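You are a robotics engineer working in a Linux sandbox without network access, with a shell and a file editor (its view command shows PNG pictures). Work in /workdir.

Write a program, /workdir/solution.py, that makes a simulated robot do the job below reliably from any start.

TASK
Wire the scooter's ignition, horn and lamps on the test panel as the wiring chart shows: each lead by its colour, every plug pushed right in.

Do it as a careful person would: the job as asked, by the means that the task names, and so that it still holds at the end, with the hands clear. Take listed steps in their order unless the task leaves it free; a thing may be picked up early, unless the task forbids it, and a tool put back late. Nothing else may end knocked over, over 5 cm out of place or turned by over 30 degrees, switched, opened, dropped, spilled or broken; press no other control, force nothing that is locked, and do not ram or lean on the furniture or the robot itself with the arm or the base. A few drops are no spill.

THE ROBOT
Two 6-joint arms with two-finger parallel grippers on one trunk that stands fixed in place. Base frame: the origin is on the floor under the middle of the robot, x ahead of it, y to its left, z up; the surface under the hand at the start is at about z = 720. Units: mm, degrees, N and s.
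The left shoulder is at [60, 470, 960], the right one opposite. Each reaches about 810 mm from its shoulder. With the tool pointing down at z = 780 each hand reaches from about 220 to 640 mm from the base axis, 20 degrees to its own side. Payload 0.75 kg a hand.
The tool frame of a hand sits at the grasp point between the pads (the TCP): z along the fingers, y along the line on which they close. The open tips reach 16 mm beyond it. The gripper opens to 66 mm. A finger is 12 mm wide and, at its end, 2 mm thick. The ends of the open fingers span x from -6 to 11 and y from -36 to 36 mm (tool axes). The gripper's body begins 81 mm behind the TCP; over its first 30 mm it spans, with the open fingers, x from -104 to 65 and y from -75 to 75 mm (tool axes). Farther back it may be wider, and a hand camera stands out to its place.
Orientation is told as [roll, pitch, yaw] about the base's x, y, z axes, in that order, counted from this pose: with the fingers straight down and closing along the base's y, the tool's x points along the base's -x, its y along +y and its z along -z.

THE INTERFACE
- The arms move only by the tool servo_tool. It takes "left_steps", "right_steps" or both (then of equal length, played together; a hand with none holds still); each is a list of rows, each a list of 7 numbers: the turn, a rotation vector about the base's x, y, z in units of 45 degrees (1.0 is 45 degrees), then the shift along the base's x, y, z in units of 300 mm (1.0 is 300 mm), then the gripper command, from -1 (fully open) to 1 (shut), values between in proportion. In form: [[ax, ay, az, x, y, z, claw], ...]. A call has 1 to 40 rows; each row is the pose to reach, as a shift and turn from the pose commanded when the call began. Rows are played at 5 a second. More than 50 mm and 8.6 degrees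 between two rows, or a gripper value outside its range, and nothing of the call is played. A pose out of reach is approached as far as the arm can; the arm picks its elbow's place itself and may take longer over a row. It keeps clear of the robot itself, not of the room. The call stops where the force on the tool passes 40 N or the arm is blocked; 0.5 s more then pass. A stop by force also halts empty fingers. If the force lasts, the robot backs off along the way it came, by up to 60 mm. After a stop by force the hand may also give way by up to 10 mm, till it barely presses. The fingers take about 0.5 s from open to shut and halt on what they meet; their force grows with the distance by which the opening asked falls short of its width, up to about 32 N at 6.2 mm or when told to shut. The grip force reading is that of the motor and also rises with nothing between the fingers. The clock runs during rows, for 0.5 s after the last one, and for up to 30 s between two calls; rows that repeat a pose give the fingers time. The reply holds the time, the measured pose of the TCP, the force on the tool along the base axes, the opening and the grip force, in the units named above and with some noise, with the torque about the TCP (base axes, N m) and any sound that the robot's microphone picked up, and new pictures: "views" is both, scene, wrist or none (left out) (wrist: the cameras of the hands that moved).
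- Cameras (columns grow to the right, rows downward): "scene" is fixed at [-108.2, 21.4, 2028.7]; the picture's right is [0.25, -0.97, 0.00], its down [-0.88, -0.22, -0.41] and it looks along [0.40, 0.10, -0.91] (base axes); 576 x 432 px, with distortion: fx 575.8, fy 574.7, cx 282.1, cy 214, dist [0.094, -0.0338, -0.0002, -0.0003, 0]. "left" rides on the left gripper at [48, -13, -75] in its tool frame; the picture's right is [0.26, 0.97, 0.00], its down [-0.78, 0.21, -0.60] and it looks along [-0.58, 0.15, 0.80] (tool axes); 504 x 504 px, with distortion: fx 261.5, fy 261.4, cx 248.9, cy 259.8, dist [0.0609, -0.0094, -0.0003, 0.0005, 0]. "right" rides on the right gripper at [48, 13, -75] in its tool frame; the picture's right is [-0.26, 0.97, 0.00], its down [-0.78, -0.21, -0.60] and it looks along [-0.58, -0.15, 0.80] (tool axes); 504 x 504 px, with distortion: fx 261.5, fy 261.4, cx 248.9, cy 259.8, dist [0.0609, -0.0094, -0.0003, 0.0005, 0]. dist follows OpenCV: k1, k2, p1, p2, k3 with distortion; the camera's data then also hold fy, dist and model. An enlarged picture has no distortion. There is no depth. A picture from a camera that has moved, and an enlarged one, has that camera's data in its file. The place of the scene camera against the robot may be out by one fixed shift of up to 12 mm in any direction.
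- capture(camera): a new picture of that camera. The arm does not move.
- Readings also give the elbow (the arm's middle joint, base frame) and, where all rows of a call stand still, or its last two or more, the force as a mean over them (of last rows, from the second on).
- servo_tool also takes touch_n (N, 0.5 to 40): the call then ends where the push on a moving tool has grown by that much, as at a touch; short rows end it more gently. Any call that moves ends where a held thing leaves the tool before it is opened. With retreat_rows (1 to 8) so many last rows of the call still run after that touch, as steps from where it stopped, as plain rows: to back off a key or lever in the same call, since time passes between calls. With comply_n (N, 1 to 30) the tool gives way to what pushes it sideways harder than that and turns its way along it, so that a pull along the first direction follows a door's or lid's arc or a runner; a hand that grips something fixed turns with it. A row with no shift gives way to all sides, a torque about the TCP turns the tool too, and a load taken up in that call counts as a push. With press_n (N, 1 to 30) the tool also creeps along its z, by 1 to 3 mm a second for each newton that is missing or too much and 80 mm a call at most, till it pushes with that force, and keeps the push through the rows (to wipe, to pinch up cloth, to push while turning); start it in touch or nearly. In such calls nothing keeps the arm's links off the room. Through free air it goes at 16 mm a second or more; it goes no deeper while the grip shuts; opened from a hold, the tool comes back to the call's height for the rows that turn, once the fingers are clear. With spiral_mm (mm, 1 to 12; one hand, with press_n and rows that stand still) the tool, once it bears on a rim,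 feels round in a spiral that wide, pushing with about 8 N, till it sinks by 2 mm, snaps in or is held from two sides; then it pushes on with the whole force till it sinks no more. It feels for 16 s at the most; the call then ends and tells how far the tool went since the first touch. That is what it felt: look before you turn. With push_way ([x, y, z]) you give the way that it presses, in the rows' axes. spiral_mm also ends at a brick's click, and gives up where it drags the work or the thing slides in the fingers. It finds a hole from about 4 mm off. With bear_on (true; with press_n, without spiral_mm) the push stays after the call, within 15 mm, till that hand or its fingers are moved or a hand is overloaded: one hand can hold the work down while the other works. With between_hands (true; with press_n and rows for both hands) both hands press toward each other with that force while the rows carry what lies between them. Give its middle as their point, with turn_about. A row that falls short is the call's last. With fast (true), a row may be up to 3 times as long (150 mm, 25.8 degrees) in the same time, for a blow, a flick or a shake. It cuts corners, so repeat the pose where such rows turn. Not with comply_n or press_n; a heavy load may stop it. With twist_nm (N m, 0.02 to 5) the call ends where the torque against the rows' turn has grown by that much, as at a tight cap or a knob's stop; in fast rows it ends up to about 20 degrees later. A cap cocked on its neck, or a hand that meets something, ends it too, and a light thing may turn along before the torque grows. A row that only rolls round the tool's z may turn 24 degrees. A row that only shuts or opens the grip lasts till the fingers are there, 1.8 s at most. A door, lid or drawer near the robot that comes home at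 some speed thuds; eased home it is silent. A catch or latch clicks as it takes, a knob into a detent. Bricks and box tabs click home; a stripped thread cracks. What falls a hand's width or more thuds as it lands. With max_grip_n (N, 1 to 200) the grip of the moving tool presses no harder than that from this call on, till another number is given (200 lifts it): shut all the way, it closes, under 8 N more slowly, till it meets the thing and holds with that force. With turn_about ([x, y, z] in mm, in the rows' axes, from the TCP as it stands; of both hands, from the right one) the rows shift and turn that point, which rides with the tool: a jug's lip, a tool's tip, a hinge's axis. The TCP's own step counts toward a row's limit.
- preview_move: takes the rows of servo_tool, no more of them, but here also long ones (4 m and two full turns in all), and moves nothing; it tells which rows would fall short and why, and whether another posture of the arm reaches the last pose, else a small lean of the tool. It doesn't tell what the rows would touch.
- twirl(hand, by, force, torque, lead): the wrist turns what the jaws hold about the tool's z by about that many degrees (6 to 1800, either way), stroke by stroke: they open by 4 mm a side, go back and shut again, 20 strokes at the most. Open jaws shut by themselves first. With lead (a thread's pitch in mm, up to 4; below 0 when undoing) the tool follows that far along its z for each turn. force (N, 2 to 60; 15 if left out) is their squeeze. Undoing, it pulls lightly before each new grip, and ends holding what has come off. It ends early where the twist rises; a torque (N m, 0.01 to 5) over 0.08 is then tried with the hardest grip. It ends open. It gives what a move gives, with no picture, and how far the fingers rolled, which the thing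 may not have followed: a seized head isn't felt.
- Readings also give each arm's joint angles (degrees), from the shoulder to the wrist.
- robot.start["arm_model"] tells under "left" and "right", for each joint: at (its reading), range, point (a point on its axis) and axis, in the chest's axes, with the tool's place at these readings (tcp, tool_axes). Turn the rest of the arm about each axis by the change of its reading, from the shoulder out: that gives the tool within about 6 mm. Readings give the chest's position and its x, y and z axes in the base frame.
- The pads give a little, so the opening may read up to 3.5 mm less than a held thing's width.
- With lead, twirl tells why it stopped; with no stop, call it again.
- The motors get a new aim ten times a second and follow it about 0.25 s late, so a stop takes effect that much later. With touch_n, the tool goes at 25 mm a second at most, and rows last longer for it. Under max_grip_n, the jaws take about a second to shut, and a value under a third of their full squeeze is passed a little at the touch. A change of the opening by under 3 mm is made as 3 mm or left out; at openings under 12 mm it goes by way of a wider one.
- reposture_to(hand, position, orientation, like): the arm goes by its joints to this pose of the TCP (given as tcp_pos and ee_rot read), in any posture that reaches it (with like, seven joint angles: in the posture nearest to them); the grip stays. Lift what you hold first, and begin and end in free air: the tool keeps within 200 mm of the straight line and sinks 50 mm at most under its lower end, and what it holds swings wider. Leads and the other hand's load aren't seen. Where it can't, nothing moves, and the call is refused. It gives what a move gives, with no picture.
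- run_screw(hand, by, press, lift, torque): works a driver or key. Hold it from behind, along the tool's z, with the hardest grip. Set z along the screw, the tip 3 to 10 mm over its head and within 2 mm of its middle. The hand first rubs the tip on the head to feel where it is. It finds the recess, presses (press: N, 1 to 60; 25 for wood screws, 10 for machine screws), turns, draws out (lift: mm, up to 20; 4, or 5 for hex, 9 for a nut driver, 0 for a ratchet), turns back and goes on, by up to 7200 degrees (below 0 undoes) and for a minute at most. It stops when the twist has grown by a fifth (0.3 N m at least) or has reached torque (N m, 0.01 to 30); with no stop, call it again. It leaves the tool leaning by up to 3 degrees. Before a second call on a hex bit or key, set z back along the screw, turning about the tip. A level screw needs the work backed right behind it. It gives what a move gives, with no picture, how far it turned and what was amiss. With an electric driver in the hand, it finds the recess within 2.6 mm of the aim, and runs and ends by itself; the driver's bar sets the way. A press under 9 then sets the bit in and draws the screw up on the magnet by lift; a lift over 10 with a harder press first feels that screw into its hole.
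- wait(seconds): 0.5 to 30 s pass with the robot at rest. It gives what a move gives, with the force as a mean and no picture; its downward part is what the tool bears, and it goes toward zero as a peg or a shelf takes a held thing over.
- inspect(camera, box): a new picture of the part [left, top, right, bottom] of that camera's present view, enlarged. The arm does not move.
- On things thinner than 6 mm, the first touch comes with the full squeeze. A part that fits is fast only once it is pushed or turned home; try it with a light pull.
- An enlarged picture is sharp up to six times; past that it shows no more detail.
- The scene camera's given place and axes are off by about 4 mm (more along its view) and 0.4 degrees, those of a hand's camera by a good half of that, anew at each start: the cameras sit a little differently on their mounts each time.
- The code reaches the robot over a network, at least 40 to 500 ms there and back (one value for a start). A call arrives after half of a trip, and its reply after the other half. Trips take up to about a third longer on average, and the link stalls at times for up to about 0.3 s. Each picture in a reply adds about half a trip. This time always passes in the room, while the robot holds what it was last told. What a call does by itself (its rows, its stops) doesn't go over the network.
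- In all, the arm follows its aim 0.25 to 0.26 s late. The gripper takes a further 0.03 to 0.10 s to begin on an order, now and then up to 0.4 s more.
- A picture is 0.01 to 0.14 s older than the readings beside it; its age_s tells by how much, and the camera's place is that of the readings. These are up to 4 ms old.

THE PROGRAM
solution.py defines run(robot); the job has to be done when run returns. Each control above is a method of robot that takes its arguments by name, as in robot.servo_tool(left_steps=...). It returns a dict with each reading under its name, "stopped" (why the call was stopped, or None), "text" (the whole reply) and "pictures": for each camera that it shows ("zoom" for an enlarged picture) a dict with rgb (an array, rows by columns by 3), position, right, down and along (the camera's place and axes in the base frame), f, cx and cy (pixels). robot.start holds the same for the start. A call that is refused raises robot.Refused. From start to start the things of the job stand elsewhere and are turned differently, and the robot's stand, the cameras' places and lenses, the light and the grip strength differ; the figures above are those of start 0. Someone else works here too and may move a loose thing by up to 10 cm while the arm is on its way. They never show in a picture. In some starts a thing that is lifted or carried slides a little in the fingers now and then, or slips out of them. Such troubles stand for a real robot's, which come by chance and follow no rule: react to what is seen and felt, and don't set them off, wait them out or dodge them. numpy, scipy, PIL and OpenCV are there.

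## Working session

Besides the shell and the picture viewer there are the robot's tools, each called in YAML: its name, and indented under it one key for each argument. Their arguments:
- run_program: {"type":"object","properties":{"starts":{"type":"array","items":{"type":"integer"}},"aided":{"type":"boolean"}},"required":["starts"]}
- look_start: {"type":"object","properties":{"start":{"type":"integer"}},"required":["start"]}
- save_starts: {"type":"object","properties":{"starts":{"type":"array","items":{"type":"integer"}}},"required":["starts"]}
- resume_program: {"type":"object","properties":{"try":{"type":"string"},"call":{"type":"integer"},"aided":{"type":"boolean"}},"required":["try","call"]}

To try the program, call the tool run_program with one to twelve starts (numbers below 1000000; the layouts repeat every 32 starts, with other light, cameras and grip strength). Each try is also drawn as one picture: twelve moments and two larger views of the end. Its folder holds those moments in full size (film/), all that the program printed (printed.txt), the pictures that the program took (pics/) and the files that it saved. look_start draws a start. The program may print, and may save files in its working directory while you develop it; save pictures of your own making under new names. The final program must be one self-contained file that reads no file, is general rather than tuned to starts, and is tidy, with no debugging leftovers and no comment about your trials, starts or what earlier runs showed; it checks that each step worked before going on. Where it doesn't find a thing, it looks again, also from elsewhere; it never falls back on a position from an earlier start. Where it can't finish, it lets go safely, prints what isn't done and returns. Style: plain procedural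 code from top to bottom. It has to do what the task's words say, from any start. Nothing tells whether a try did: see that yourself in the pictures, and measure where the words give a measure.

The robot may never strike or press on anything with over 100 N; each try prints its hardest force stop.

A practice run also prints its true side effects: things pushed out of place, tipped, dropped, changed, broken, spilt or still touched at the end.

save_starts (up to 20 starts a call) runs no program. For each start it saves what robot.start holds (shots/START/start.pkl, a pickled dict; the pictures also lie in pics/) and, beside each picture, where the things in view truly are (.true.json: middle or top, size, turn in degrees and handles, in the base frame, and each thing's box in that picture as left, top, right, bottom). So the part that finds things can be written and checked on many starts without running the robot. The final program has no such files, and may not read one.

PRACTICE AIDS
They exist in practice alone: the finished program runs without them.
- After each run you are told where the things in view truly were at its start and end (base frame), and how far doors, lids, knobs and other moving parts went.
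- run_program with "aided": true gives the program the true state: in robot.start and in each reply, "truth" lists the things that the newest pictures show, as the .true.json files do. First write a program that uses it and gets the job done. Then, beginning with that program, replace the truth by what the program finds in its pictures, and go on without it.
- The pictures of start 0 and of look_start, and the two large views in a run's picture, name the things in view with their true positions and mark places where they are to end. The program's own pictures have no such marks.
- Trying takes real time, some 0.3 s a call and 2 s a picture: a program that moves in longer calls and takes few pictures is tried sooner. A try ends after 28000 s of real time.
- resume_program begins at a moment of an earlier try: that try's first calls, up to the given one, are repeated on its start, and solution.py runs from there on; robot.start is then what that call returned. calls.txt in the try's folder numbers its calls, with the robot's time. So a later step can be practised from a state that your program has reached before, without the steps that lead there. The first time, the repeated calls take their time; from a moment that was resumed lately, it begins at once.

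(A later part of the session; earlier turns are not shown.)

run_program:
  starts: [340512,159137,414946,683492,51589,76903,862120,562859,99660,384397,612046,61775]

```text
start 340512: the program ran to its end; ended at 29 s after 16 calls; force stops 0; side effects: none; picture: runs/047_start340512/film.png
truly, at the start (base frame, mm): red lead middle [487.0, 461.0, 735.0]; red plug middle [462.0, 378.0, 739.0], turned -1.0 degrees; red plug middle [510.0, 377.0, 739.0], turned -1.0 degrees; yellow lead middle [397.0, 463.0, 735.0]; yellow plug middle [372.0, 379.0, 739.0], turned -1.0 degrees; yellow plug middle [420.0, 379.0, 739.0], turned -1.0 degrees; white lead middle [307.0, 464.0, 735.0]; white plug middle [282.0, 381.0, 739.0], turned -1.0 degrees; white plug middle [330.0, 380.0, 739.0], turned -1.0 degrees; green lead middle [476.0, -207.0, 735.0]; green plug middle [452.0, -123.0, 739.0], turned -1.0 degrees; green plug middle [500.0, -124.0, 739.0], turned -1.0 degrees; blue lead middle [386.0, -206.0, 735.0]; blue plug middle [362.0, -122.0, 739.0], turned -1.0 degrees; blue plug middle [410.0, -122.0, 739.0], turned -1.0 degrees; purple lead middle [295.0, -204.0, 735.0]
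truly, at the end (base frame, mm): red lead middle [487.0, 461.0, 735.0]; red plug middle [462.0, 378.0, 739.0], turned -1.0 degrees; red plug middle [510.0, 377.0, 739.0], turned -1.0 degrees; yellow lead middle [397.0, 463.0, 735.0]; yellow plug middle [372.0, 379.0, 739.0], turned -1.0 degrees; yellow plug middle [420.0, 379.0, 739.0], turned -1.0 degrees; white lead middle [307.0, 464.0, 735.0]; white plug middle [282.0, 381.0, 739.0], turned -1.0 degrees; white plug middle [330.0, 380.0, 739.0], turned -1.0 degrees; green lead middle [476.0, -207.0, 735.0]; green plug middle [452.0, -123.0, 739.0], turned -1.0 degrees; green plug middle [500.0, -124.0, 739.0], turned -1.0 degrees; blue lead middle [386.0, -206.0, 735.0]; blue plug middle [362.0, -122.0, 739.0], turned -1.0 degrees; blue plug middle [410.0, -122.0, 739.0], turned -1.0 degrees; purple lead middle [295.0, -204.0, 735.0]
The panel was not found.
Not done: there is no red plug in MAGNETO IGN.
Not done: there is no red plug in COIL IGN.
Not done: there is no yellow plug in MAGNETO LIGHT.
Not done: there is no yellow plug in SWITCH IN.
Not done: there is no white plug in COIL STOP.
Not done: there is no white plug in SWITCH STOP.
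Not done: there is no green plug in HORN HORN.
Not done: there is no green plug in SWITCH HORN.
Not done: there is no blue plug in HEADLAMP HEAD.
Not done: there is no blue plug in SWITCH HEAD.
Not done: there is no purple plug in SWITCH TAIL.
Not done: there is no purple plug in TAIL LAMP TAIL.

start 159137: the program ran to its end; ended at 1044 s after 644 calls; force stops 0; side effects: none; picture: runs/047_start159137/film.png
truly, at the start (base frame, mm): red lead middle [627.0, 482.0, 735.0]; red plug middle [604.0, 398.0, 739.0], turned 1.0 degrees; red plug middle [652.0, 399.0, 739.0], turned 1.0 degrees; yellow lead middle [537.0, 481.0, 735.0]; yellow plug middle [514.0, 397.0, 739.0], turned 1.0 degrees; yellow plug middle [562.0, 398.0, 739.0], turned 1.0 degrees; white lead middle [446.0, 480.0, 735.0]; white plug middle [424.0, 396.0, 739.0], turned 1.0 degrees; white plug middle [472.0, 396.0, 739.0], turned 1.0 degrees; green lead middle [635.0, -186.0, 735.0]; green plug middle [610.0, -103.0, 739.0], turned 1.0 degrees; green plug middle [658.0, -102.0, 739.0], turned 1.0 degrees; blue lead middle [545.0, -187.0, 735.0]; blue plug middle [520.0, -104.0, 739.0], turned 1.0 degrees; blue plug middle [568.0, -103.0, 739.0], turned 1.0 degrees; purple lead middle [455.0, -189.0, 735.0]
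truly, at the end (base frame, mm): red lead middle [580.0, 272.0, 836.0]; red plug middle [542.0, 309.0, 779.0], turned -160.0 degrees; red plug middle [543.0, 209.0, 779.0], turned -119.0 degrees; yellow lead middle [521.0, 292.0, 850.0]; yellow plug middle [474.0, 261.0, 779.0], turned -179.0 degrees; yellow plug middle [542.0, 269.0, 779.0], turned -159.0 degrees; white lead middle [541.0, 225.0, 830.0]; white plug middle [475.0, 221.0, 779.0], turned -166.0 degrees; white plug middle [543.0, 169.0, 779.0], turned -164.0 degrees; green lead middle [514.0, 119.0, 789.0]; green plug middle [544.0, 97.0, 779.0], turned 15.0 degrees; green plug middle [475.0, 181.0, 779.0], turned -145.0 degrees; blue lead middle [541.0, 84.0, 813.0]; blue plug middle [476.0, 141.0, 779.0], turned -175.0 degrees; blue plug middle [545.0, 7.0, 779.0], turned 6.0 degrees; purple lead middle [518.0, 69.0, 838.0]

start 414946: the program ran to its end; ended at 1350 s after 726 calls; force stops 0; side effects: none; picture: runs/047_start414946/film.png
truly, at the start (base frame, mm): red lead middle [576.0, 426.0, 735.0]; red plug middle [553.0, 342.0, 739.0], turned 1.0 degrees; red plug middle [601.0, 343.0, 739.0], turned 1.0 degrees; yellow lead middle [487.0, 425.0, 735.0]; yellow plug middle [463.0, 342.0, 739.0], turned 1.0 degrees; yellow plug middle [511.0, 342.0, 739.0], turned 1.0 degrees; white lead middle [396.0, 425.0, 735.0]; white plug middle [373.0, 341.0, 739.0], turned 1.0 degrees; white plug middle [421.0, 341.0, 739.0], turned 1.0 degrees; green lead middle [583.0, -242.0, 735.0]; green plug middle [557.0, -158.0, 739.0], turned 1.0 degrees; green plug middle [605.0, -158.0, 739.0], turned 1.0 degrees; blue lead middle [493.0, -243.0, 735.0]; blue plug middle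 [467.0, -159.0, 739.0], turned 1.0 degrees; blue plug middle [515.0, -159.0, 739.0], turned 1.0 degrees; purple lead middle [402.0, -244.0, 735.0]
truly, at the end (base frame, mm): red lead middle [528.0, 214.0, 838.0]; red plug middle [490.0, 253.0, 779.0], turned -161.0 degrees; red plug middle [491.0, 153.0, 779.0], turned -119.0 degrees; yellow lead middle [469.0, 236.0, 850.0]; yellow plug middle [423.0, 205.0, 779.0], turned -175.0 degrees; yellow plug middle [491.0, 213.0, 779.0], turned -158.0 degrees; white lead middle [471.0, 160.0, 793.0]; white plug middle [423.0, 165.0, 779.0], turned 104.0 degrees; white plug middle [491.0, 113.0, 779.0], turned -148.0 degrees; green lead middle [461.0, 63.0, 788.0]; green plug middle [492.0, 41.0, 779.0], turned 20.0 degrees; green plug middle [423.0, 125.0, 779.0], turned -145.0 degrees; blue lead middle [488.0, 28.0, 824.0]; blue plug middle [424.0, 85.0, 779.0], turned -159.0 degrees; blue plug middle [493.0, -49.0, 779.0], turned 17.0 degrees; purple lead middle [465.0, 13.0, 837.0]

start 683492: the program ran to its end; ended at 899 s after 553 calls; force stops 0; side effects: none; picture: runs/047_start683492/film.png
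truly, at the start (base frame, mm): red lead middle [523.0, 471.0, 735.0]; red plug middle [499.0, 387.0, 739.0], turned 0.0 degrees; red plug middle [547.0, 387.0, 739.0], turned 0.0 degrees; yellow lead middle [433.0, 471.0, 735.0]; yellow plug middle [409.0, 387.0, 739.0], turned 0.0 degrees; yellow plug middle [457.0, 387.0, 739.0], turned 0.0 degrees; white lead middle [343.0, 471.0, 735.0]; white plug middle [319.0, 388.0, 739.0], turned 0.0 degrees; white plug middle [367.0, 388.0, 739.0], turned 0.0 degrees; green lead middle [520.0, -198.0, 735.0]; green plug middle [496.0, -114.0, 739.0], turned 0.0 degrees; green plug middle [544.0, -114.0, 739.0], turned 0.0 degrees; blue lead middle [430.0, -197.0, 735.0]; blue plug middle [406.0, -114.0, 739.0], turned 0.0 degrees; blue plug middle [454.0, -114.0, 739.0], turned 0.0 degrees; purple lead middle [339.0, -197.0, 735.0]
truly, at the end (base frame, mm): red lead middle [474.0, 262.0, 833.0]; red plug middle [436.0, 298.0, 779.0], turned -153.0 degrees; red plug middle [435.0, 198.0, 779.0], turned -110.0 degrees; yellow lead middle [414.0, 280.0, 852.0]; yellow plug middle [368.0, 252.0, 779.0], turned -145.0 degrees; yellow plug middle [436.0, 258.0, 779.0], turned -158.0 degrees; white lead middle [432.0, 216.0, 830.0]; white plug middle [367.0, 211.0, 779.0], turned -151.0 degrees; white plug middle [435.0, 158.0, 779.0], turned -153.0 degrees; green lead middle [405.0, 109.0, 788.0]; green plug middle [435.0, 86.0, 779.0], turned 30.0 degrees; green plug middle [367.0, 171.0, 779.0], turned -137.0 degrees; blue lead middle [433.0, 76.0, 814.0]; blue plug middle [367.0, 131.0, 779.0], turned -168.0 degrees; blue plug middle [434.0, -4.0, 779.0], turned 23.0 degrees; purple lead middle [410.0, 69.0, 814.0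]

start 51589: the program ran to its end; ended at 1076 s after 575 calls; force stops 0; side effects: none; picture: runs/047_start51589/film.png
truly, at the start (base frame, mm): red lead middle [471.0, 467.0, 735.0]; red plug middle [448.0, 383.0, 739.0], turned 1.0 degrees; red plug middle [496.0, 384.0, 739.0], turned 1.0 degrees; yellow lead middle [382.0, 466.0, 735.0]; yellow plug middle [358.0, 382.0, 739.0], turned 1.0 degrees; yellow plug middle [406.0, 383.0, 739.0], turned 1.0 degrees; white lead middle [291.0, 465.0, 735.0]; white plug middle [268.0, 381.0, 739.0], turned 1.0 degrees; white plug middle [316.0, 382.0, 739.0], turned 1.0 degrees; green lead middle [478.0, -201.0, 735.0]; green plug middle [453.0, -118.0, 739.0], turned 1.0 degrees; green plug middle [501.0, -117.0, 739.0], turned 1.0 degrees; blue lead middle [388.0, -202.0, 735.0]; blue plug middle [363.0, -119.0, 739.0], turned 1.0 degrees; blue plug middle [411.0, -118.0, 739.0], turned 1.0 degrees; purple lead middle [297.0, -203.0, 735.0]
truly, at the end (base frame, mm): red lead middle [426.0, 257.0, 838.0]; red plug middle [388.0, 294.0, 779.0], turned -159.0 degrees; red plug middle [389.0, 194.0, 779.0], turned -118.0 degrees; yellow lead middle [364.0, 276.0, 853.0]; yellow plug middle [320.0, 247.0, 779.0], turned -132.0 degrees; yellow plug middle [388.0, 254.0, 779.0], turned -154.0 degrees; white lead middle [364.0, 210.0, 798.0]; white plug middle [321.0, 207.0, 779.0], turned 145.0 degrees; white plug middle [389.0, 154.0, 779.0], turned -147.0 degrees; green lead middle [362.0, 109.0, 787.0]; green plug middle [390.0, 82.0, 779.0], turned 30.0 degrees; green plug middle [321.0, 167.0, 779.0], turned -100.0 degrees; blue lead middle [383.0, 68.0, 832.0]; blue plug middle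 [322.0, 127.0, 779.0], turned -100.0 degrees; blue plug middle [391.0, -8.0, 778.0], turned 23.0 degrees; purple lead middle [352.0, 63.0, 801.0]

start 76903: the program ran to its end; ended at 1122 s after 627 calls; force stops 0; side effects: none; picture: runs/047_start76903/film.png
truly, at the start (base frame, mm): red lead middle [520.0, 468.0, 735.0]; red plug middle [496.0, 385.0, 739.0], turned 0.0 degrees; red plug middle [544.0, 385.0, 739.0], turned 0.0 degrees; yellow lead middle [430.0, 468.0, 735.0]; yellow plug middle [406.0, 385.0, 739.0], turned 0.0 degrees; yellow plug middle [454.0, 385.0, 739.0], turned 0.0 degrees; white lead middle [339.0, 468.0, 735.0]; white plug middle [316.0, 385.0, 739.0], turned 0.0 degrees; white plug middle [364.0, 385.0, 739.0], turned 0.0 degrees; green lead middle [519.0, -200.0, 735.0]; green plug middle [494.0, -116.0, 739.0], turned 0.0 degrees; green plug middle [542.0, -116.0, 739.0], turned 0.0 degrees; blue lead middle [429.0, -200.0, 735.0]; blue plug middle [404.0, -116.0, 739.0], turned 0.0 degrees; blue plug middle [452.0, -116.0, 739.0], turned 0.0 degrees; purple lead middle [338.0, -200.0, 735.0]
truly, at the end (base frame, mm): red lead middle [473.0, 256.0, 832.0]; red plug middle [432.0, 295.0, 778.0], turned -150.0 degrees; red plug middle [433.0, 195.0, 779.0], turned -118.0 degrees; yellow lead middle [411.0, 277.0, 851.0]; yellow plug middle [364.0, 248.0, 779.0], turned -162.0 degrees; yellow plug middle [432.0, 255.0, 779.0], turned -158.0 degrees; white lead middle [425.0, 206.0, 805.0]; white plug middle [364.0, 208.0, 779.0], turned 116.0 degrees; white plug middle [432.0, 155.0, 779.0], turned -146.0 degrees; green lead middle [403.0, 107.0, 788.0]; green plug middle [432.0, 83.0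, 779.0], turned 31.0 degrees; green plug middle [364.0, 168.0, 779.0], turned -132.0 degrees; blue lead middle [429.0, 72.0, 823.0]; blue plug middle [364.0, 128.0, 779.0], turned -147.0 degrees; blue plug middle [432.0, -7.0, 779.0], turned 23.0 degrees; purple lead middle [408.0, 66.0, 812.0]

start 862120: the program ran to its end; ended at 1102 s after 594 calls; force stops 0; side effects: none; picture: runs/047_start862120/film.png
truly, at the start (base frame, mm): red lead middle [482.0, 440.0, 735.0]; red plug middle [457.0, 357.0, 739.0], turned -1.0 degrees; red plug middle [505.0, 356.0, 739.0], turned -1.0 degrees; yellow lead middle [392.0, 441.0, 735.0]; yellow plug middle [367.0, 358.0, 739.0], turned -1.0 degrees; yellow plug middle [415.0, 357.0, 739.0], turned -1.0 degrees; white lead middle [301.0, 443.0, 735.0]; white plug middle [325.0, 359.0, 739.0], turned -1.0 degrees; green lead middle [470.0, -228.0, 735.0]; green plug middle [447.0, -144.0, 739.0], turned -1.0 degrees; green plug middle [495.0, -145.0, 739.0], turned -1.0 degrees; blue lead middle [380.0, -227.0, 735.0]; blue plug middle [357.0, -143.0, 739.0], turned -1.0 degrees; blue plug middle [405.0, -143.0, 739.0], turned -1.0 degrees; purple lead middle [289.0, -225.0, 735.0]; purple plug middle [267.0, -141.0, 739.0], turned -1.0 degrees
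truly, at the end (base frame, mm): red lead middle [435.0, 226.0, 828.0]; red plug middle [393.0, 269.0, 779.0], turned -161.0 degrees; red plug middle [391.0, 169.0, 779.0], turned -125.0 degrees; yellow lead middle [369.0, 250.0, 853.0]; yellow plug middle [324.0, 223.0, 779.0], turned -134.0 degrees; yellow plug middle [392.0, 229.0, 779.0], turned -162.0 degrees; white lead middle [386.0, 184.0, 808.0]; white plug middle [323.0, 183.0, 779.0], turned 141.0 degrees; white plug middle [390.0, 129.0, 779.0], turned -153.0 degrees; green lead middle [362.0, 83.0, 787.0]; green plug middle [389.0, 57.0, 779.0], turned 29.0 degrees; green plug middle [323.0, 143.0, 779.0], turned -108.0 degrees; blue lead middle [379.0, 44.0, 835.0]; blue plug middle [322.0, 103.0, 779.0], turned -94.0 degrees; blue plug middle [387.0, -33.0, 779.0], turned 31.0 degrees; purple lead middle [361.0, 45.0, 815.0]

start 562859: the program ran to its end; ended at 951 s after 582 calls; force stops 0; side effects: none; picture: runs/047_start562859/film.png
truly, at the start (base frame, mm): red lead middle [530.0, 434.0, 735.0]; red plug middle [507.0, 351.0, 739.0], turned 0.0 degrees; red plug middle [555.0, 351.0, 739.0], turned 0.0 degrees; yellow lead middle [441.0, 434.0, 735.0]; yellow plug middle [417.0, 351.0, 739.0], turned 0.0 degrees; yellow plug middle [465.0, 350.0, 739.0], turned 0.0 degrees; white lead middle [350.0, 434.0, 735.0]; white plug middle [327.0, 351.0, 739.0], turned 0.0 degrees; white plug middle [375.0, 351.0, 739.0], turned 0.0 degrees; green lead middle [530.0, -234.0, 735.0]; green plug middle [505.0, -151.0, 739.0], turned 0.0 degrees; green plug middle [553.0, -151.0, 739.0], turned 0.0 degrees; blue lead middle [440.0, -234.0, 735.0]; blue plug middle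 [415.0, -151.0, 739.0], turned 0.0 degrees; blue plug middle [463.0, -151.0, 739.0], turned 0.0 degrees; purple lead middle [349.0, -234.0, 735.0]
truly, at the end (base frame, mm): red lead middle [482.0, 224.0, 838.0]; red plug middle [445.0, 262.0, 779.0], turned -154.0 degrees; red plug middle [445.0, 162.0, 779.0], turned -121.0 degrees; yellow lead middle [422.0, 243.0, 853.0]; yellow plug middle [377.0, 215.0, 779.0], turned -147.0 degrees; yellow plug middle [445.0, 222.0, 779.0], turned -161.0 degrees; white lead middle [427.0, 170.0, 795.0]; white plug middle [377.0, 175.0, 778.0], turned 96.0 degrees; white plug middle [445.0, 122.0, 779.0], turned -151.0 degrees; green lead middle [415.0, 73.0, 789.0]; green plug middle [445.0, 50.0, 779.0], turned 32.0 degrees; green plug middle [377.0, 135.0, 778.0], turned -143.0 degrees; blue lead middle [443.0, 40.0, 821.0]; blue plug middle [377.0, 95.0, 779.0], turned -178.0 degrees; blue plug middle [445.0, -40.0, 779.0], turned 28.0 degrees; purple lead middle [421.0, 26.0, 831.0]

start 99660: the program ran to its end; ended at 974 s after 558 calls; force stops 0; side effects: none; picture: runs/047_start99660/film.png
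truly, at the start (base frame, mm): red lead middle [480.0, 434.0, 735.0]; red plug middle [457.0, 351.0, 739.0], turned 0.0 degrees; red plug middle [505.0, 351.0, 739.0], turned 0.0 degrees; yellow lead middle [391.0, 434.0, 735.0]; yellow plug middle [367.0, 351.0, 739.0], turned 0.0 degrees; yellow plug middle [415.0, 350.0, 739.0], turned 0.0 degrees; white lead middle [300.0, 434.0, 735.0]; white plug middle [277.0, 351.0, 739.0], turned 0.0 degrees; white plug middle [325.0, 351.0, 739.0], turned 0.0 degrees; green lead middle [480.0, -234.0, 735.0]; green plug middle [455.0, -151.0, 739.0], turned 0.0 degrees; green plug middle [503.0, -151.0, 739.0], turned 0.0 degrees; blue lead middle [390.0, -234.0, 735.0]; blue plug middle [365.0, -151.0, 739.0], turned 0.0 degrees; blue plug middle [413.0, -151.0, 739.0], turned 0.0 degrees; purple lead middle [299.0, -234.0, 735.0]
truly, at the end (base frame, mm): red lead middle [434.0, 224.0, 836.0]; red plug middle [395.0, 262.0, 779.0], turned -158.0 degrees; red plug middle [396.0, 162.0, 779.0], turned -116.0 degrees; yellow lead middle [373.0, 243.0, 852.0]; yellow plug middle [327.0, 215.0, 779.0], turned -149.0 degrees; yellow plug middle [395.0, 222.0, 779.0], turned -160.0 degrees; white lead middle [378.0, 175.0, 796.0]; white plug middle [327.0, 175.0, 779.0], turned 132.0 degrees; white plug middle [395.0, 122.0, 779.0], turned -150.0 degrees; green lead middle [365.0, 77.0, 788.0]; green plug middle [395.0, 50.0, 779.0], turned 26.0 degrees; green plug middle [327.0, 135.0, 778.0], turned -107.0 degrees; blue lead middle [390.0, 39.0, 828.0]; blue plug middle [327.0, 95.0, 779.0], turned -121.0 degrees; blue plug middle [395.0, -40.0, 778.0], turned 28.0 degrees; purple lead middle [359.0, 28.0, 800.0]

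start 384397: the program ran to its end; ended at 2463 s after 1638 calls; force stops 0; side effects: none; picture: runs/047_start384397/film.png
truly, at the start (base frame, mm): red lead middle [626.0, 432.0, 735.0]; red plug middle [604.0, 348.0, 739.0], turned 1.0 degrees; red plug middle [652.0, 349.0, 739.0], turned 1.0 degrees; yellow lead middle [536.0, 431.0, 735.0]; yellow plug middle [514.0, 347.0, 739.0], turned 1.0 degrees; yellow plug middle [562.0, 348.0, 739.0], turned 1.0 degrees; white lead middle [446.0, 429.0, 735.0]; white plug middle [424.0, 345.0, 739.0], turned 1.0 degrees; white plug middle [472.0, 346.0, 739.0], turned 1.0 degrees; green lead middle [636.0, -236.0, 735.0]; green plug middle [610.0, -153.0, 739.0], turned 1.0 degrees; green plug middle [658.0, -152.0, 739.0], turned 1.0 degrees; blue lead middle [546.0, -237.0, 735.0]; blue plug middle [520.0, -154.0, 739.0], turned 1.0 degrees; blue plug middle [568.0, -153.0, 739.0], turned 1.0 degrees; purple lead middle [455.0, -239.0, 735.0]
truly, at the end (base frame, mm): red lead middle [584.0, 216.0, 831.0]; red plug middle [541.0, 259.0, 779.0], turned -165.0 degrees; red plug middle [543.0, 159.0, 779.0], turned -132.0 degrees; yellow lead middle [519.0, 240.0, 852.0]; yellow plug middle [474.0, 211.0, 779.0], turned -167.0 degrees; yellow plug middle [542.0, 219.0, 779.0], turned -152.0 degrees; white lead middle [539.0, 168.0, 812.0]; white plug middle [475.0, 171.0, 779.0], turned 100.0 degrees; white plug middle [543.0, 119.0, 779.0], turned -159.0 degrees; green lead middle [510.0, 64.0, 793.0]; green plug middle [545.0, 47.0, 779.0], turned 22.0 degrees; green plug middle [475.0, 131.0, 779.0], turned 166.0 degrees; blue lead middle [504.0, -14.0, 776.0]; blue plug middle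 [391.0, -26.0, 740.0], turned -128.0 degrees; blue plug middle [546.0, -43.0, 779.0], turned 20.0 degrees; purple lead middle [517.0, 19.0, 839.0]
Not done: there is no blue plug in SWITCH HEAD.

start 612046: the program ran to its end; ended at 959 s after 565 calls; force stops 0; side effects: none; picture: runs/047_start612046/film.png
truly, at the start (base frame, mm): red lead middle [475.0, 481.0, 735.0]; red plug middle [452.0, 396.0, 739.0], turned 1.0 degrees; red plug middle [500.0, 397.0, 739.0], turned 1.0 degrees; yellow lead middle [385.0, 479.0, 735.0]; yellow plug middle [362.0, 395.0, 739.0], turned 1.0 degrees; yellow plug middle [410.0, 396.0, 739.0], turned 1.0 degrees; white lead middle [294.0, 478.0, 735.0]; white plug middle [272.0, 393.0, 739.0], turned 1.0 degrees; white plug middle [320.0, 394.0, 739.0], turned 1.0 degrees; green lead middle [486.0, -188.0, 735.0]; green plug middle [459.0, -105.0, 739.0], turned 1.0 degrees; green plug middle [507.0, -104.0, 739.0], turned 1.0 degrees; blue lead middle [396.0, -189.0, 735.0]; blue plug middle [369.0, -106.0, 739.0], turned 1.0 degrees; blue plug middle [417.0, -105.0, 739.0], turned 1.0 degrees; purple lead middle [305.0, -191.0, 735.0]
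truly, at the end (base frame, mm): red lead middle [430.0, 269.0, 837.0]; red plug middle [391.0, 306.0, 779.0], turned -152.0 degrees; red plug middle [393.0, 206.0, 779.0], turned -116.0 degrees; yellow lead middle [369.0, 288.0, 852.0]; yellow plug middle [324.0, 258.0, 779.0], turned -140.0 degrees; yellow plug middle [392.0, 266.0, 779.0], turned -158.0 degrees; white lead middle [374.0, 217.0, 796.0]; white plug middle [325.0, 218.0, 779.0], turned 120.0 degrees; white plug middle [394.0, 166.0, 779.0], turned -149.0 degrees; green lead middle [366.0, 119.0, 787.0]; green plug middle [395.0, 94.0, 779.0], turned 33.0 degrees; green plug middle [326.0, 178.0, 779.0], turned -109.0 degrees; blue lead middle [390.0, 82.0, 829.0]; blue plug middle [326.0, 138.0, 779.0], turned -117.0 degrees; blue plug middle [396.0, 4.0, 779.0], turned 29.0 degrees; purple lead middle [356.0, 77.0, 801.0]

start 61775: the program ran to its end; ended at 950 s after 564 calls; force stops 0; side effects: none; picture: runs/047_start61775/film.png
truly, at the start (base frame, mm): red lead middle [534.0, 442.0, 735.0]; red plug middle [508.0, 359.0, 739.0], turned -1.0 degrees; red plug middle [556.0, 358.0, 739.0], turned -1.0 degrees; yellow lead middle [444.0, 443.0, 735.0]; yellow plug middle [418.0, 360.0, 739.0], turned -1.0 degrees; yellow plug middle [466.0, 359.0, 739.0], turned -1.0 degrees; white lead middle [353.0, 445.0, 735.0]; white plug middle [328.0, 362.0, 739.0], turned -1.0 degrees; white plug middle [376.0, 361.0, 739.0], turned -1.0 degrees; green lead middle [522.0, -226.0, 735.0]; green plug middle [498.0, -142.0, 739.0], turned -1.0 degrees; green plug middle [546.0, -143.0, 739.0], turned -1.0 degrees; blue lead middle [432.0, -225.0, 735.0]; blue plug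 middle [408.0, -141.0, 739.0], turned -1.0 degrees; blue plug middle [456.0, -142.0, 739.0], turned -1.0 degrees; purple lead middle [341.0, -223.0, 735.0]
truly, at the end (base frame, mm): red lead middle [482.0, 234.0, 836.0]; red plug middle [444.0, 272.0, 779.0], turned -154.0 degrees; red plug middle [443.0, 172.0, 779.0], turned -121.0 degrees; yellow lead middle [423.0, 255.0, 851.0]; yellow plug middle [376.0, 226.0, 779.0], turned -164.0 degrees; yellow plug middle [444.0, 232.0, 779.0], turned -162.0 degrees; white lead middle [426.0, 181.0, 799.0]; white plug middle [375.0, 186.0, 779.0], turned 77.0 degrees; white plug middle [442.0, 132.0, 779.0], turned -150.0 degrees; green lead middle [411.0, 84.0, 788.0]; green plug middle [441.0, 60.0, 779.0], turned 27.0 degrees; green plug middle [374.0, 146.0, 778.0], turned -137.0 degrees; blue lead middle [437.0, 49.0, 825.0]; blue plug middle [374.0, 106.0, 779.0], turned -147.0 degrees; blue plug middle [439.0, -30.0, 779.0], turned 28.0 degrees; purple lead middle [418.0, 39.0, 822.0]
```

```bash
cd /workdir; cat runs/047_start340512/calls.txt | cut -c1-200; ls runs/047_start340512/pics; ls runs/047_start384397/pics | wc -l; head -5 runs/047_start384397/calls.txt | cut -c1-300
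```

```text
1 0.1 s inspect
2 3.2 s servo_tool
3 3.2 s inspect
4 5.6 s servo_tool
5 8.8 s servo_tool
6 8.9 s inspect
7 12.8 s servo_tool
8 12.9 s inspect
9 14.6 s servo_tool
10 18.4 s servo_tool
11 18.5 s inspect
12 22.4 s servo_tool
13 22.5 s inspect
14 24.2 s servo_tool
15 28.0 s servo_tool
16 29.4 s servo_tool
000_left.json
000_left.png
000_right.json
000_right.png
000_scene.json
000_scene.png
001_zoom.json
001_zoom.png
003_zoom.json
003_zoom.png
007_zoom.json
007_zoom.png
010_zoom.json
010_zoom.png
014_zoom.json
014_zoom.png
016_zoom.json
016_zoom.png
1014
1 0.1 s inspect
2 2.9 s servo_tool
3 2.9 s inspect
4 5.3 s servo_tool
5 5.3 s inspect
```

View /workdir/runs/047_start340512/film.png

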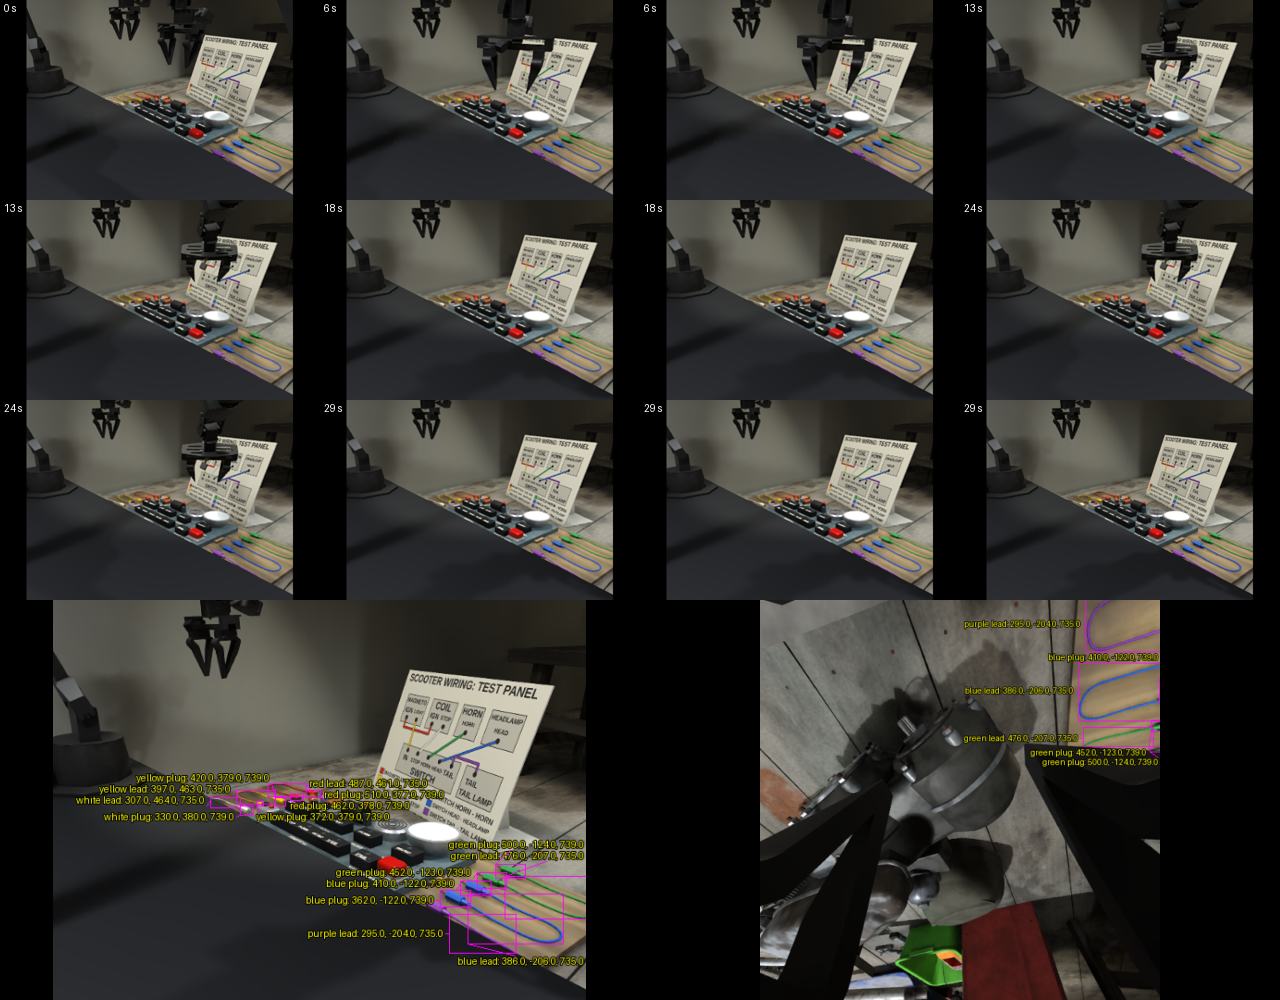

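View /workdir/runs/047_start384397/film.png

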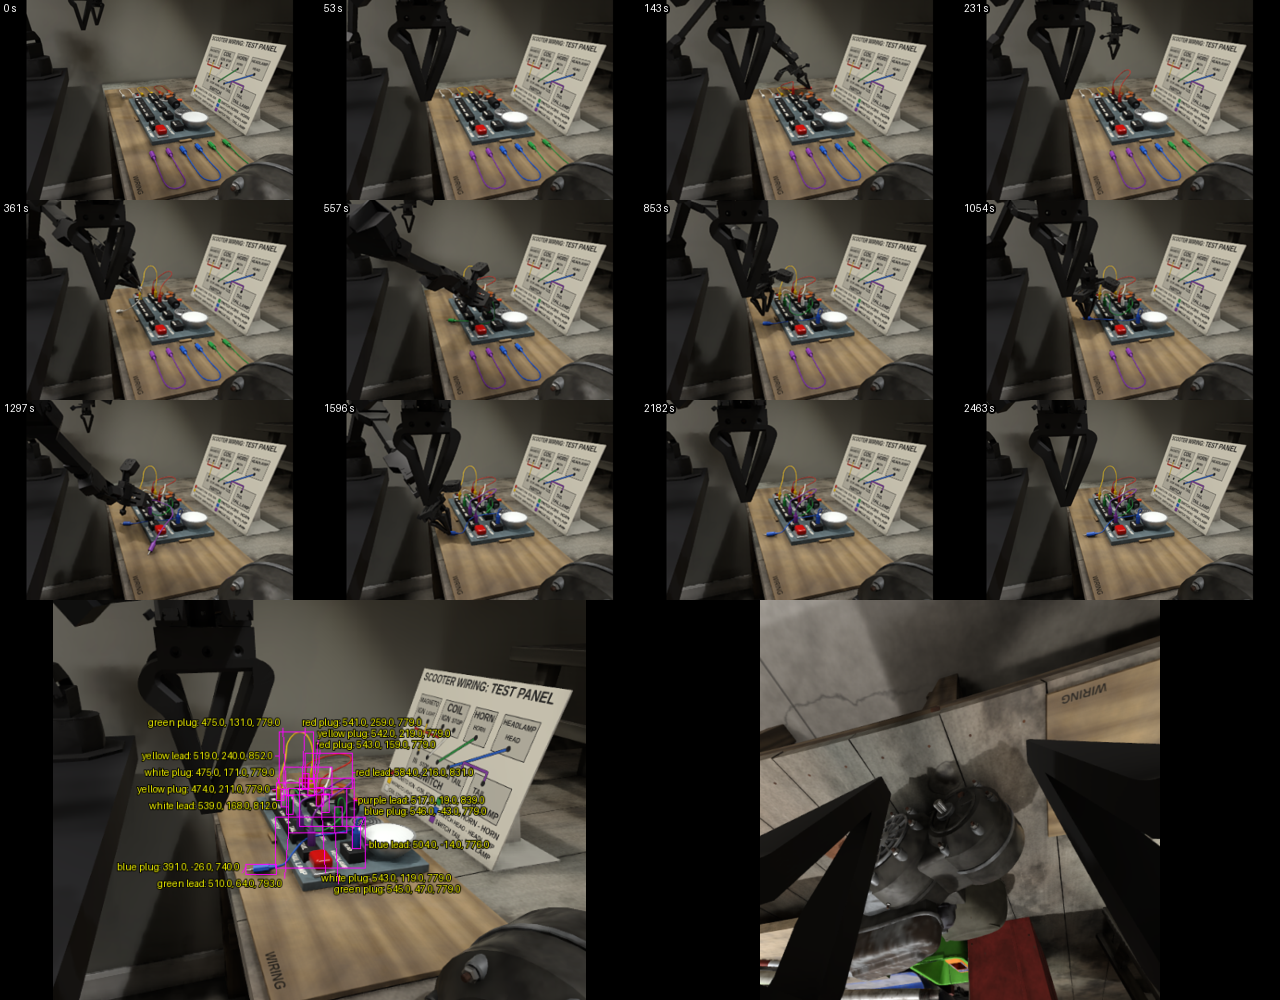

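```bash
cd /workdir; cat lib.py; cat runs/047_start340512/pics/001_zoom.json; echo; cat runs/047_start340512/pics/003_zoom.json; python3 - <<'E'
from PIL import Image
import glob
fs=sorted(glob.glob('/workdir/runs/047_start340512/pics/*.png'))
W=Image.new('RGB',(1800,1500))
for i,f in enumerate(fs):
    im=Image.open(f); print(f,im.size); im.thumbnail((600,500)); W.paste(im,(i%3*600,i//3*500))
W.save('/workdir/tmp/m.png')
E
ls shots | wc -l; ls shots
```

```text
import os
for f in ('core.py','panel.py','plug.py','job.py','dev.py'):
    exec(open('/workdir/'+f).read())
def load(run,n):
    d=pickle.load(open(f'/workdir/runs/{run}/{n}.pkl','rb')); state.update(d.get('state',{})); 
    if 'marks' not in state: state['marks']=draw_marks()
    pic=d['pic']
    if 'png' in pic: pic['rgb']=cv2.imdecode(np.frombuffer(pic['png'],np.uint8),1)
    pic['plug']=d.get('plug'); pic['what']=d.get('what','')
    return pic
def bright(rgb,g=0.7): return (255*(rgb[:,:,::-1]/255.)**g).astype(np.uint8).copy()
def overlay(pic,P,k=3,half=40,g=0.7):
    im=cv2.resize(bright(pic['rgb'],g),None,fx=k,fy=k,interpolation=cv2.INTER_CUBIC)
    X,_=plug_outline(apply(inv(P),pic['T'][:3,3])); X=np.vstack([X,[[0,0,PIN_TIP]]])
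    for u in pixels(pic,apply(P,X)): cv2.circle(im,tuple(((u+.5)*k).astype(int)),1,(255,0,255),-1)
    c=(pixels(pic,P[:3,3])+.5)*k; s=half*k*pic['f']/norm(P[:3,3]-pic['T'][:3,3])
    M=np.array([[s/200,0,c[0]-s],[0,s/200,c[1]-s]])
    return cv2.warpAffine(im,M,(400,400),flags=cv2.WARP_INVERSE_MAP|cv2.INTER_LINEAR)
def sheet(ims,cols,name='m'):
    H=max(i.shape[0] for i in ims);W=max(i.shape[1] for i in ims)
    ims=[np.pad(i,((0,H-i.shape[0]),(0,W-i.shape[1]),(0,0))) for i in ims]
    while len(ims)%cols: ims.append(ims[0]*0)
    cv2.imwrite(f'/workdir/tmp/{name}.png',np.vstack([np.hstack(ims[i:i+cols]) for i in range(0,len(ims),cols)]))
class Fake: pass
def offline(s):
    import json
    r=Fake(); r.start=pickle.load(open(f'/workdir/shots/{s}/start.pkl','rb')); start_up(r)
    state['x']=np.zeros(66); state['seated']={}; state['prices']={}; state['at work']=None
    state['x'][3:6]=[*CENTRES[s],768]
import json
CENTRES={int(k):v for k,v in json.load(open('/workdir/centres.json')).items()} if os.path.exists('/workdir/centres.json') else {}
{"position": [-196.8, -488.6, 1112.1], "right": [0.7728, -0.6346, 0.0], "down": [-0.1988, -0.2421, -0.9496], "along": [0.6026, 0.7339, -0.3133], "f": 551.5, "cx": 282.1, "cy": 215.5, "age_s": 0.104}
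{"position": [143.4, -148.0, 1038.4], "right": [-0.2923, 0.9563, 0.0077], "down": [0.7741, 0.2318, 0.5892], "along": [0.5616, 0.1782, -0.8079], "f": 273.2, "cx": 249.3, "cy": 259.0, "age_s": 0.099}/workdir/runs/047_start340512/pics/000_left.png (504, 504)
/workdir/runs/047_start340512/pics/000_right.png (504, 504)
/workdir/runs/047_start340512/pics/000_scene.png (576, 432)
/workdir/runs/047_start340512/pics/001_zoom.png (576, 435)
/workdir/runs/047_start340512/pics/003_zoom.png (504, 504)
/workdir/runs/047_start340512/pics/007_zoom.png (576, 435)
/workdir/runs/047_start340512/pics/010_zoom.png (504, 504)
/workdir/runs/047_start340512/pics/014_zoom.png (576, 435)
/workdir/runs/047_start340512/pics/016_zoom.png (504, 504)
72
0
1
10
11
12
13
14
15
16
17
18
19
2
20
21
22
23
24
25
26
27
28
29
3
30
300
301
302
303
304
305
306
307
308
309
31
310
311
312
313
314
315
316
317
318
319
320
321
322
323
324
325
326
327
328
329
330
331
332
333
334
335
336
337
338
339
4
5
6
7
8
9
```

View /workdir/tmp/m.png

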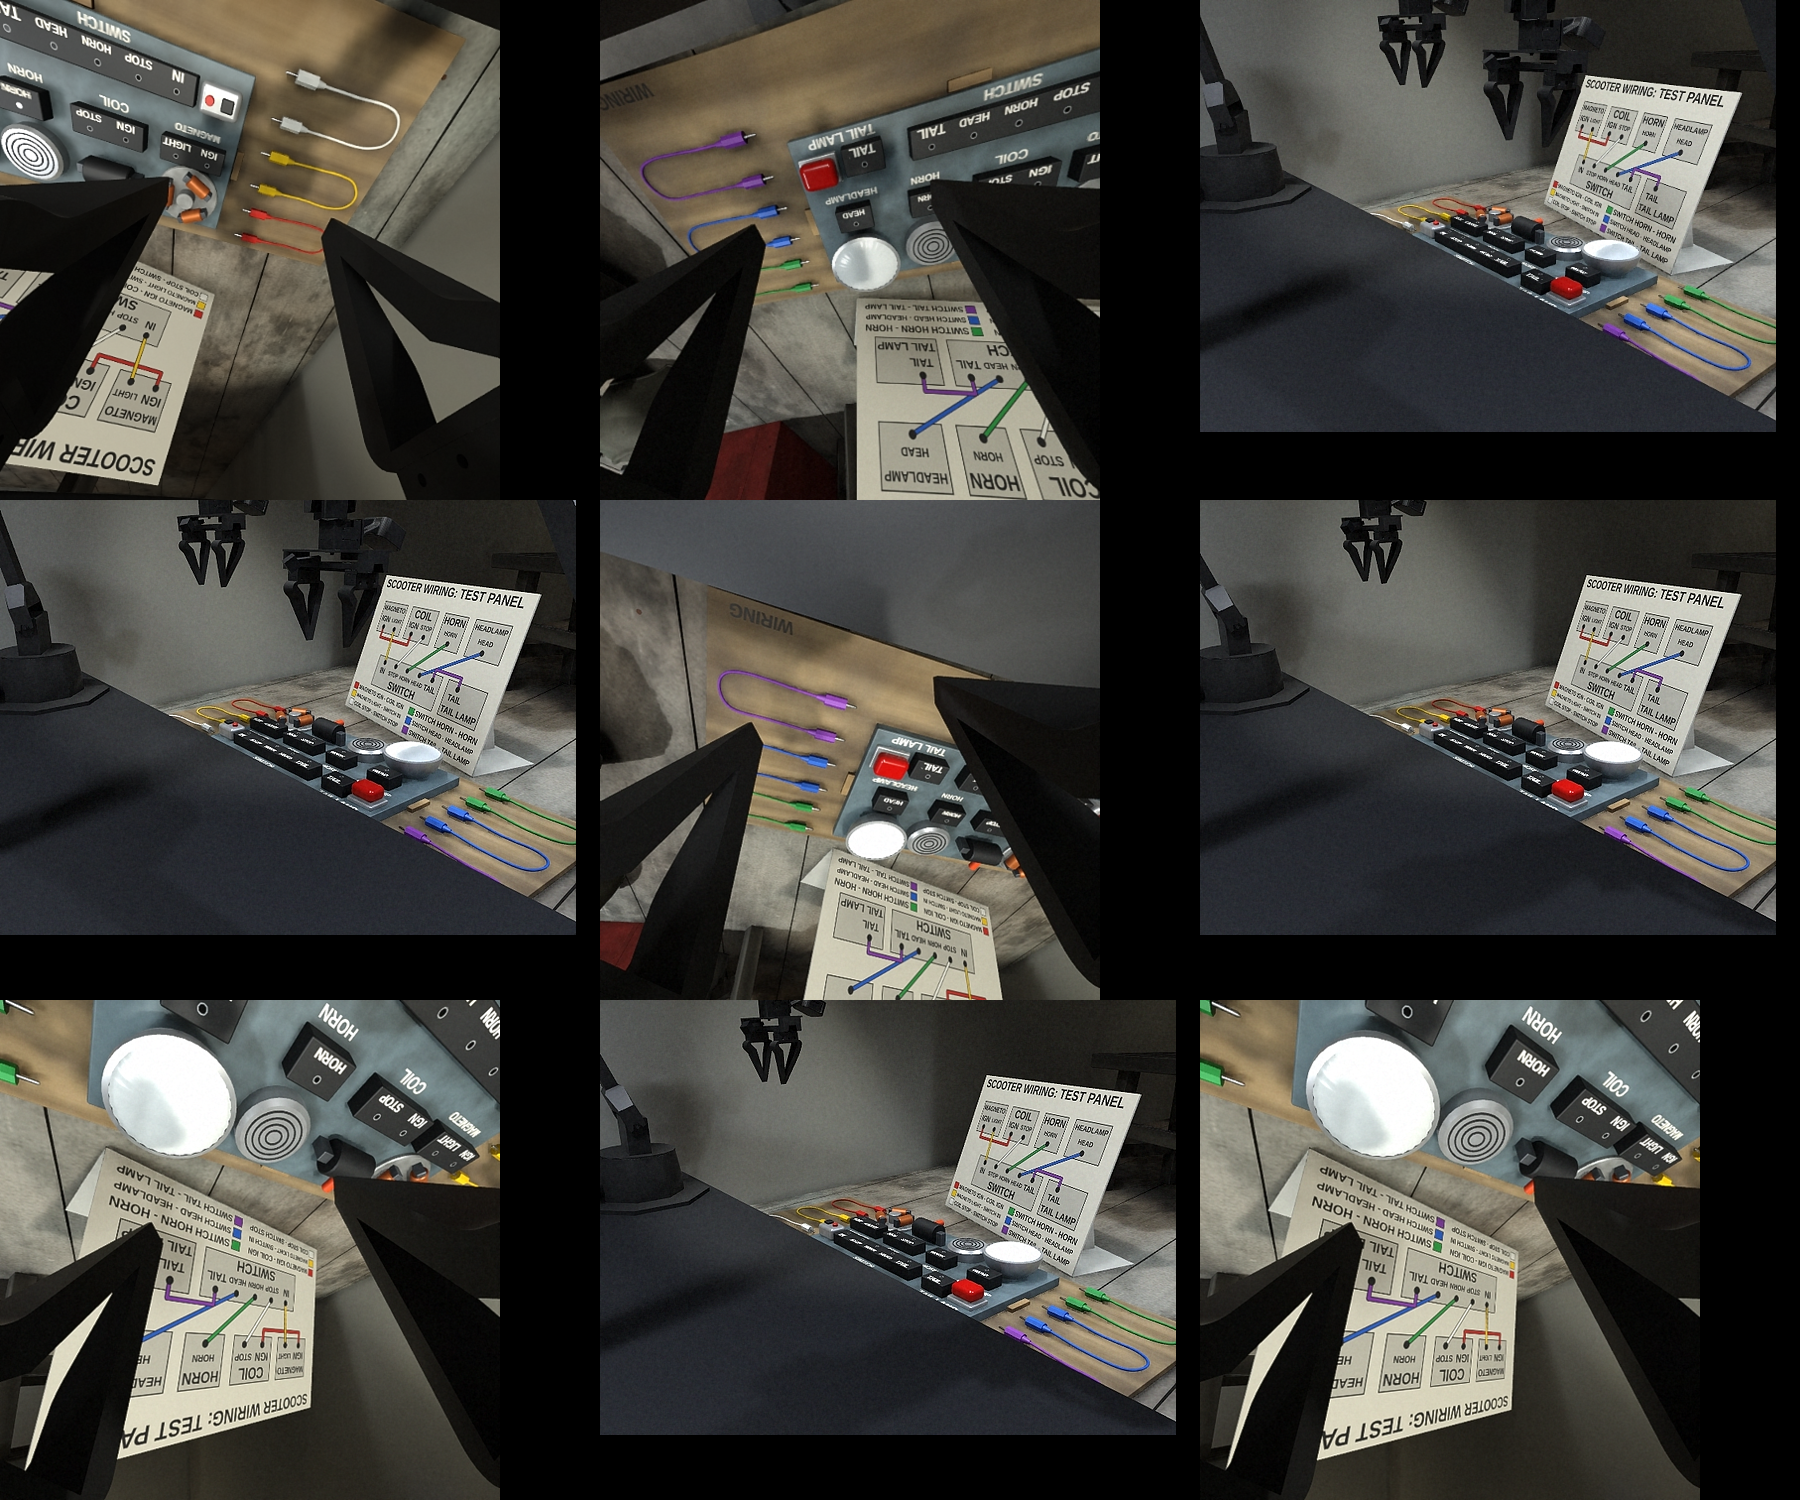

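```bash
cd /workdir; ls runs/047_start384397/pics | grep png | head -12; cat > t60.py <<'E'
import sys,glob,json,cv2,numpy as np
run=sys.argv[1]; a,b=int(sys.argv[2]),int(sys.argv[3]); cols=int(sys.argv[4]); size=int(sys.argv[5])
calls=[l.split() for l in open(f'/workdir/runs/{run}/calls.txt')]
ins=[c for c in calls if c[3]=='inspect']
fs=sorted(glob.glob(f'/workdir/runs/{run}/pics/*_zoom.png'),key=lambda f:int(f.split('/')[-1].split('_')[0]))
print(len(ins),len(fs))
ims=[]
for c,f in zip(ins,fs):
    if a<=float(c[1])<=b:
        im=cv2.imread(f); im=(255*(im/255.)**0.75).astype(np.uint8); im=cv2.resize(im,(size,size),interpolation=cv2.INTER_AREA)
        cv2.putText(im,f"{f.split('/')[-1][:4]} c{c[0]} {float(c[1]):.0f}s",(3,14),0,0.45,(0,255,255),1); ims.append(im)
while len(ims)%cols: ims.append(ims[0]*0)
cv2.imwrite('/workdir/tmp/m.png',np.vstack([np.hstack(ims[i:i+cols]) for i in range(0,len(ims),cols)]))
E
python3 t60.py 047_start384397 740 1000 9 215
```

```text
000_left.png
000_right.png
000_scene.png
001_zoom.png
003_zoom.png
006_zoom.png
008_zoom.png
011_zoom.png
013_zoom.png
017_zoom.png
020_zoom.png
022_zoom.png
504 504
```

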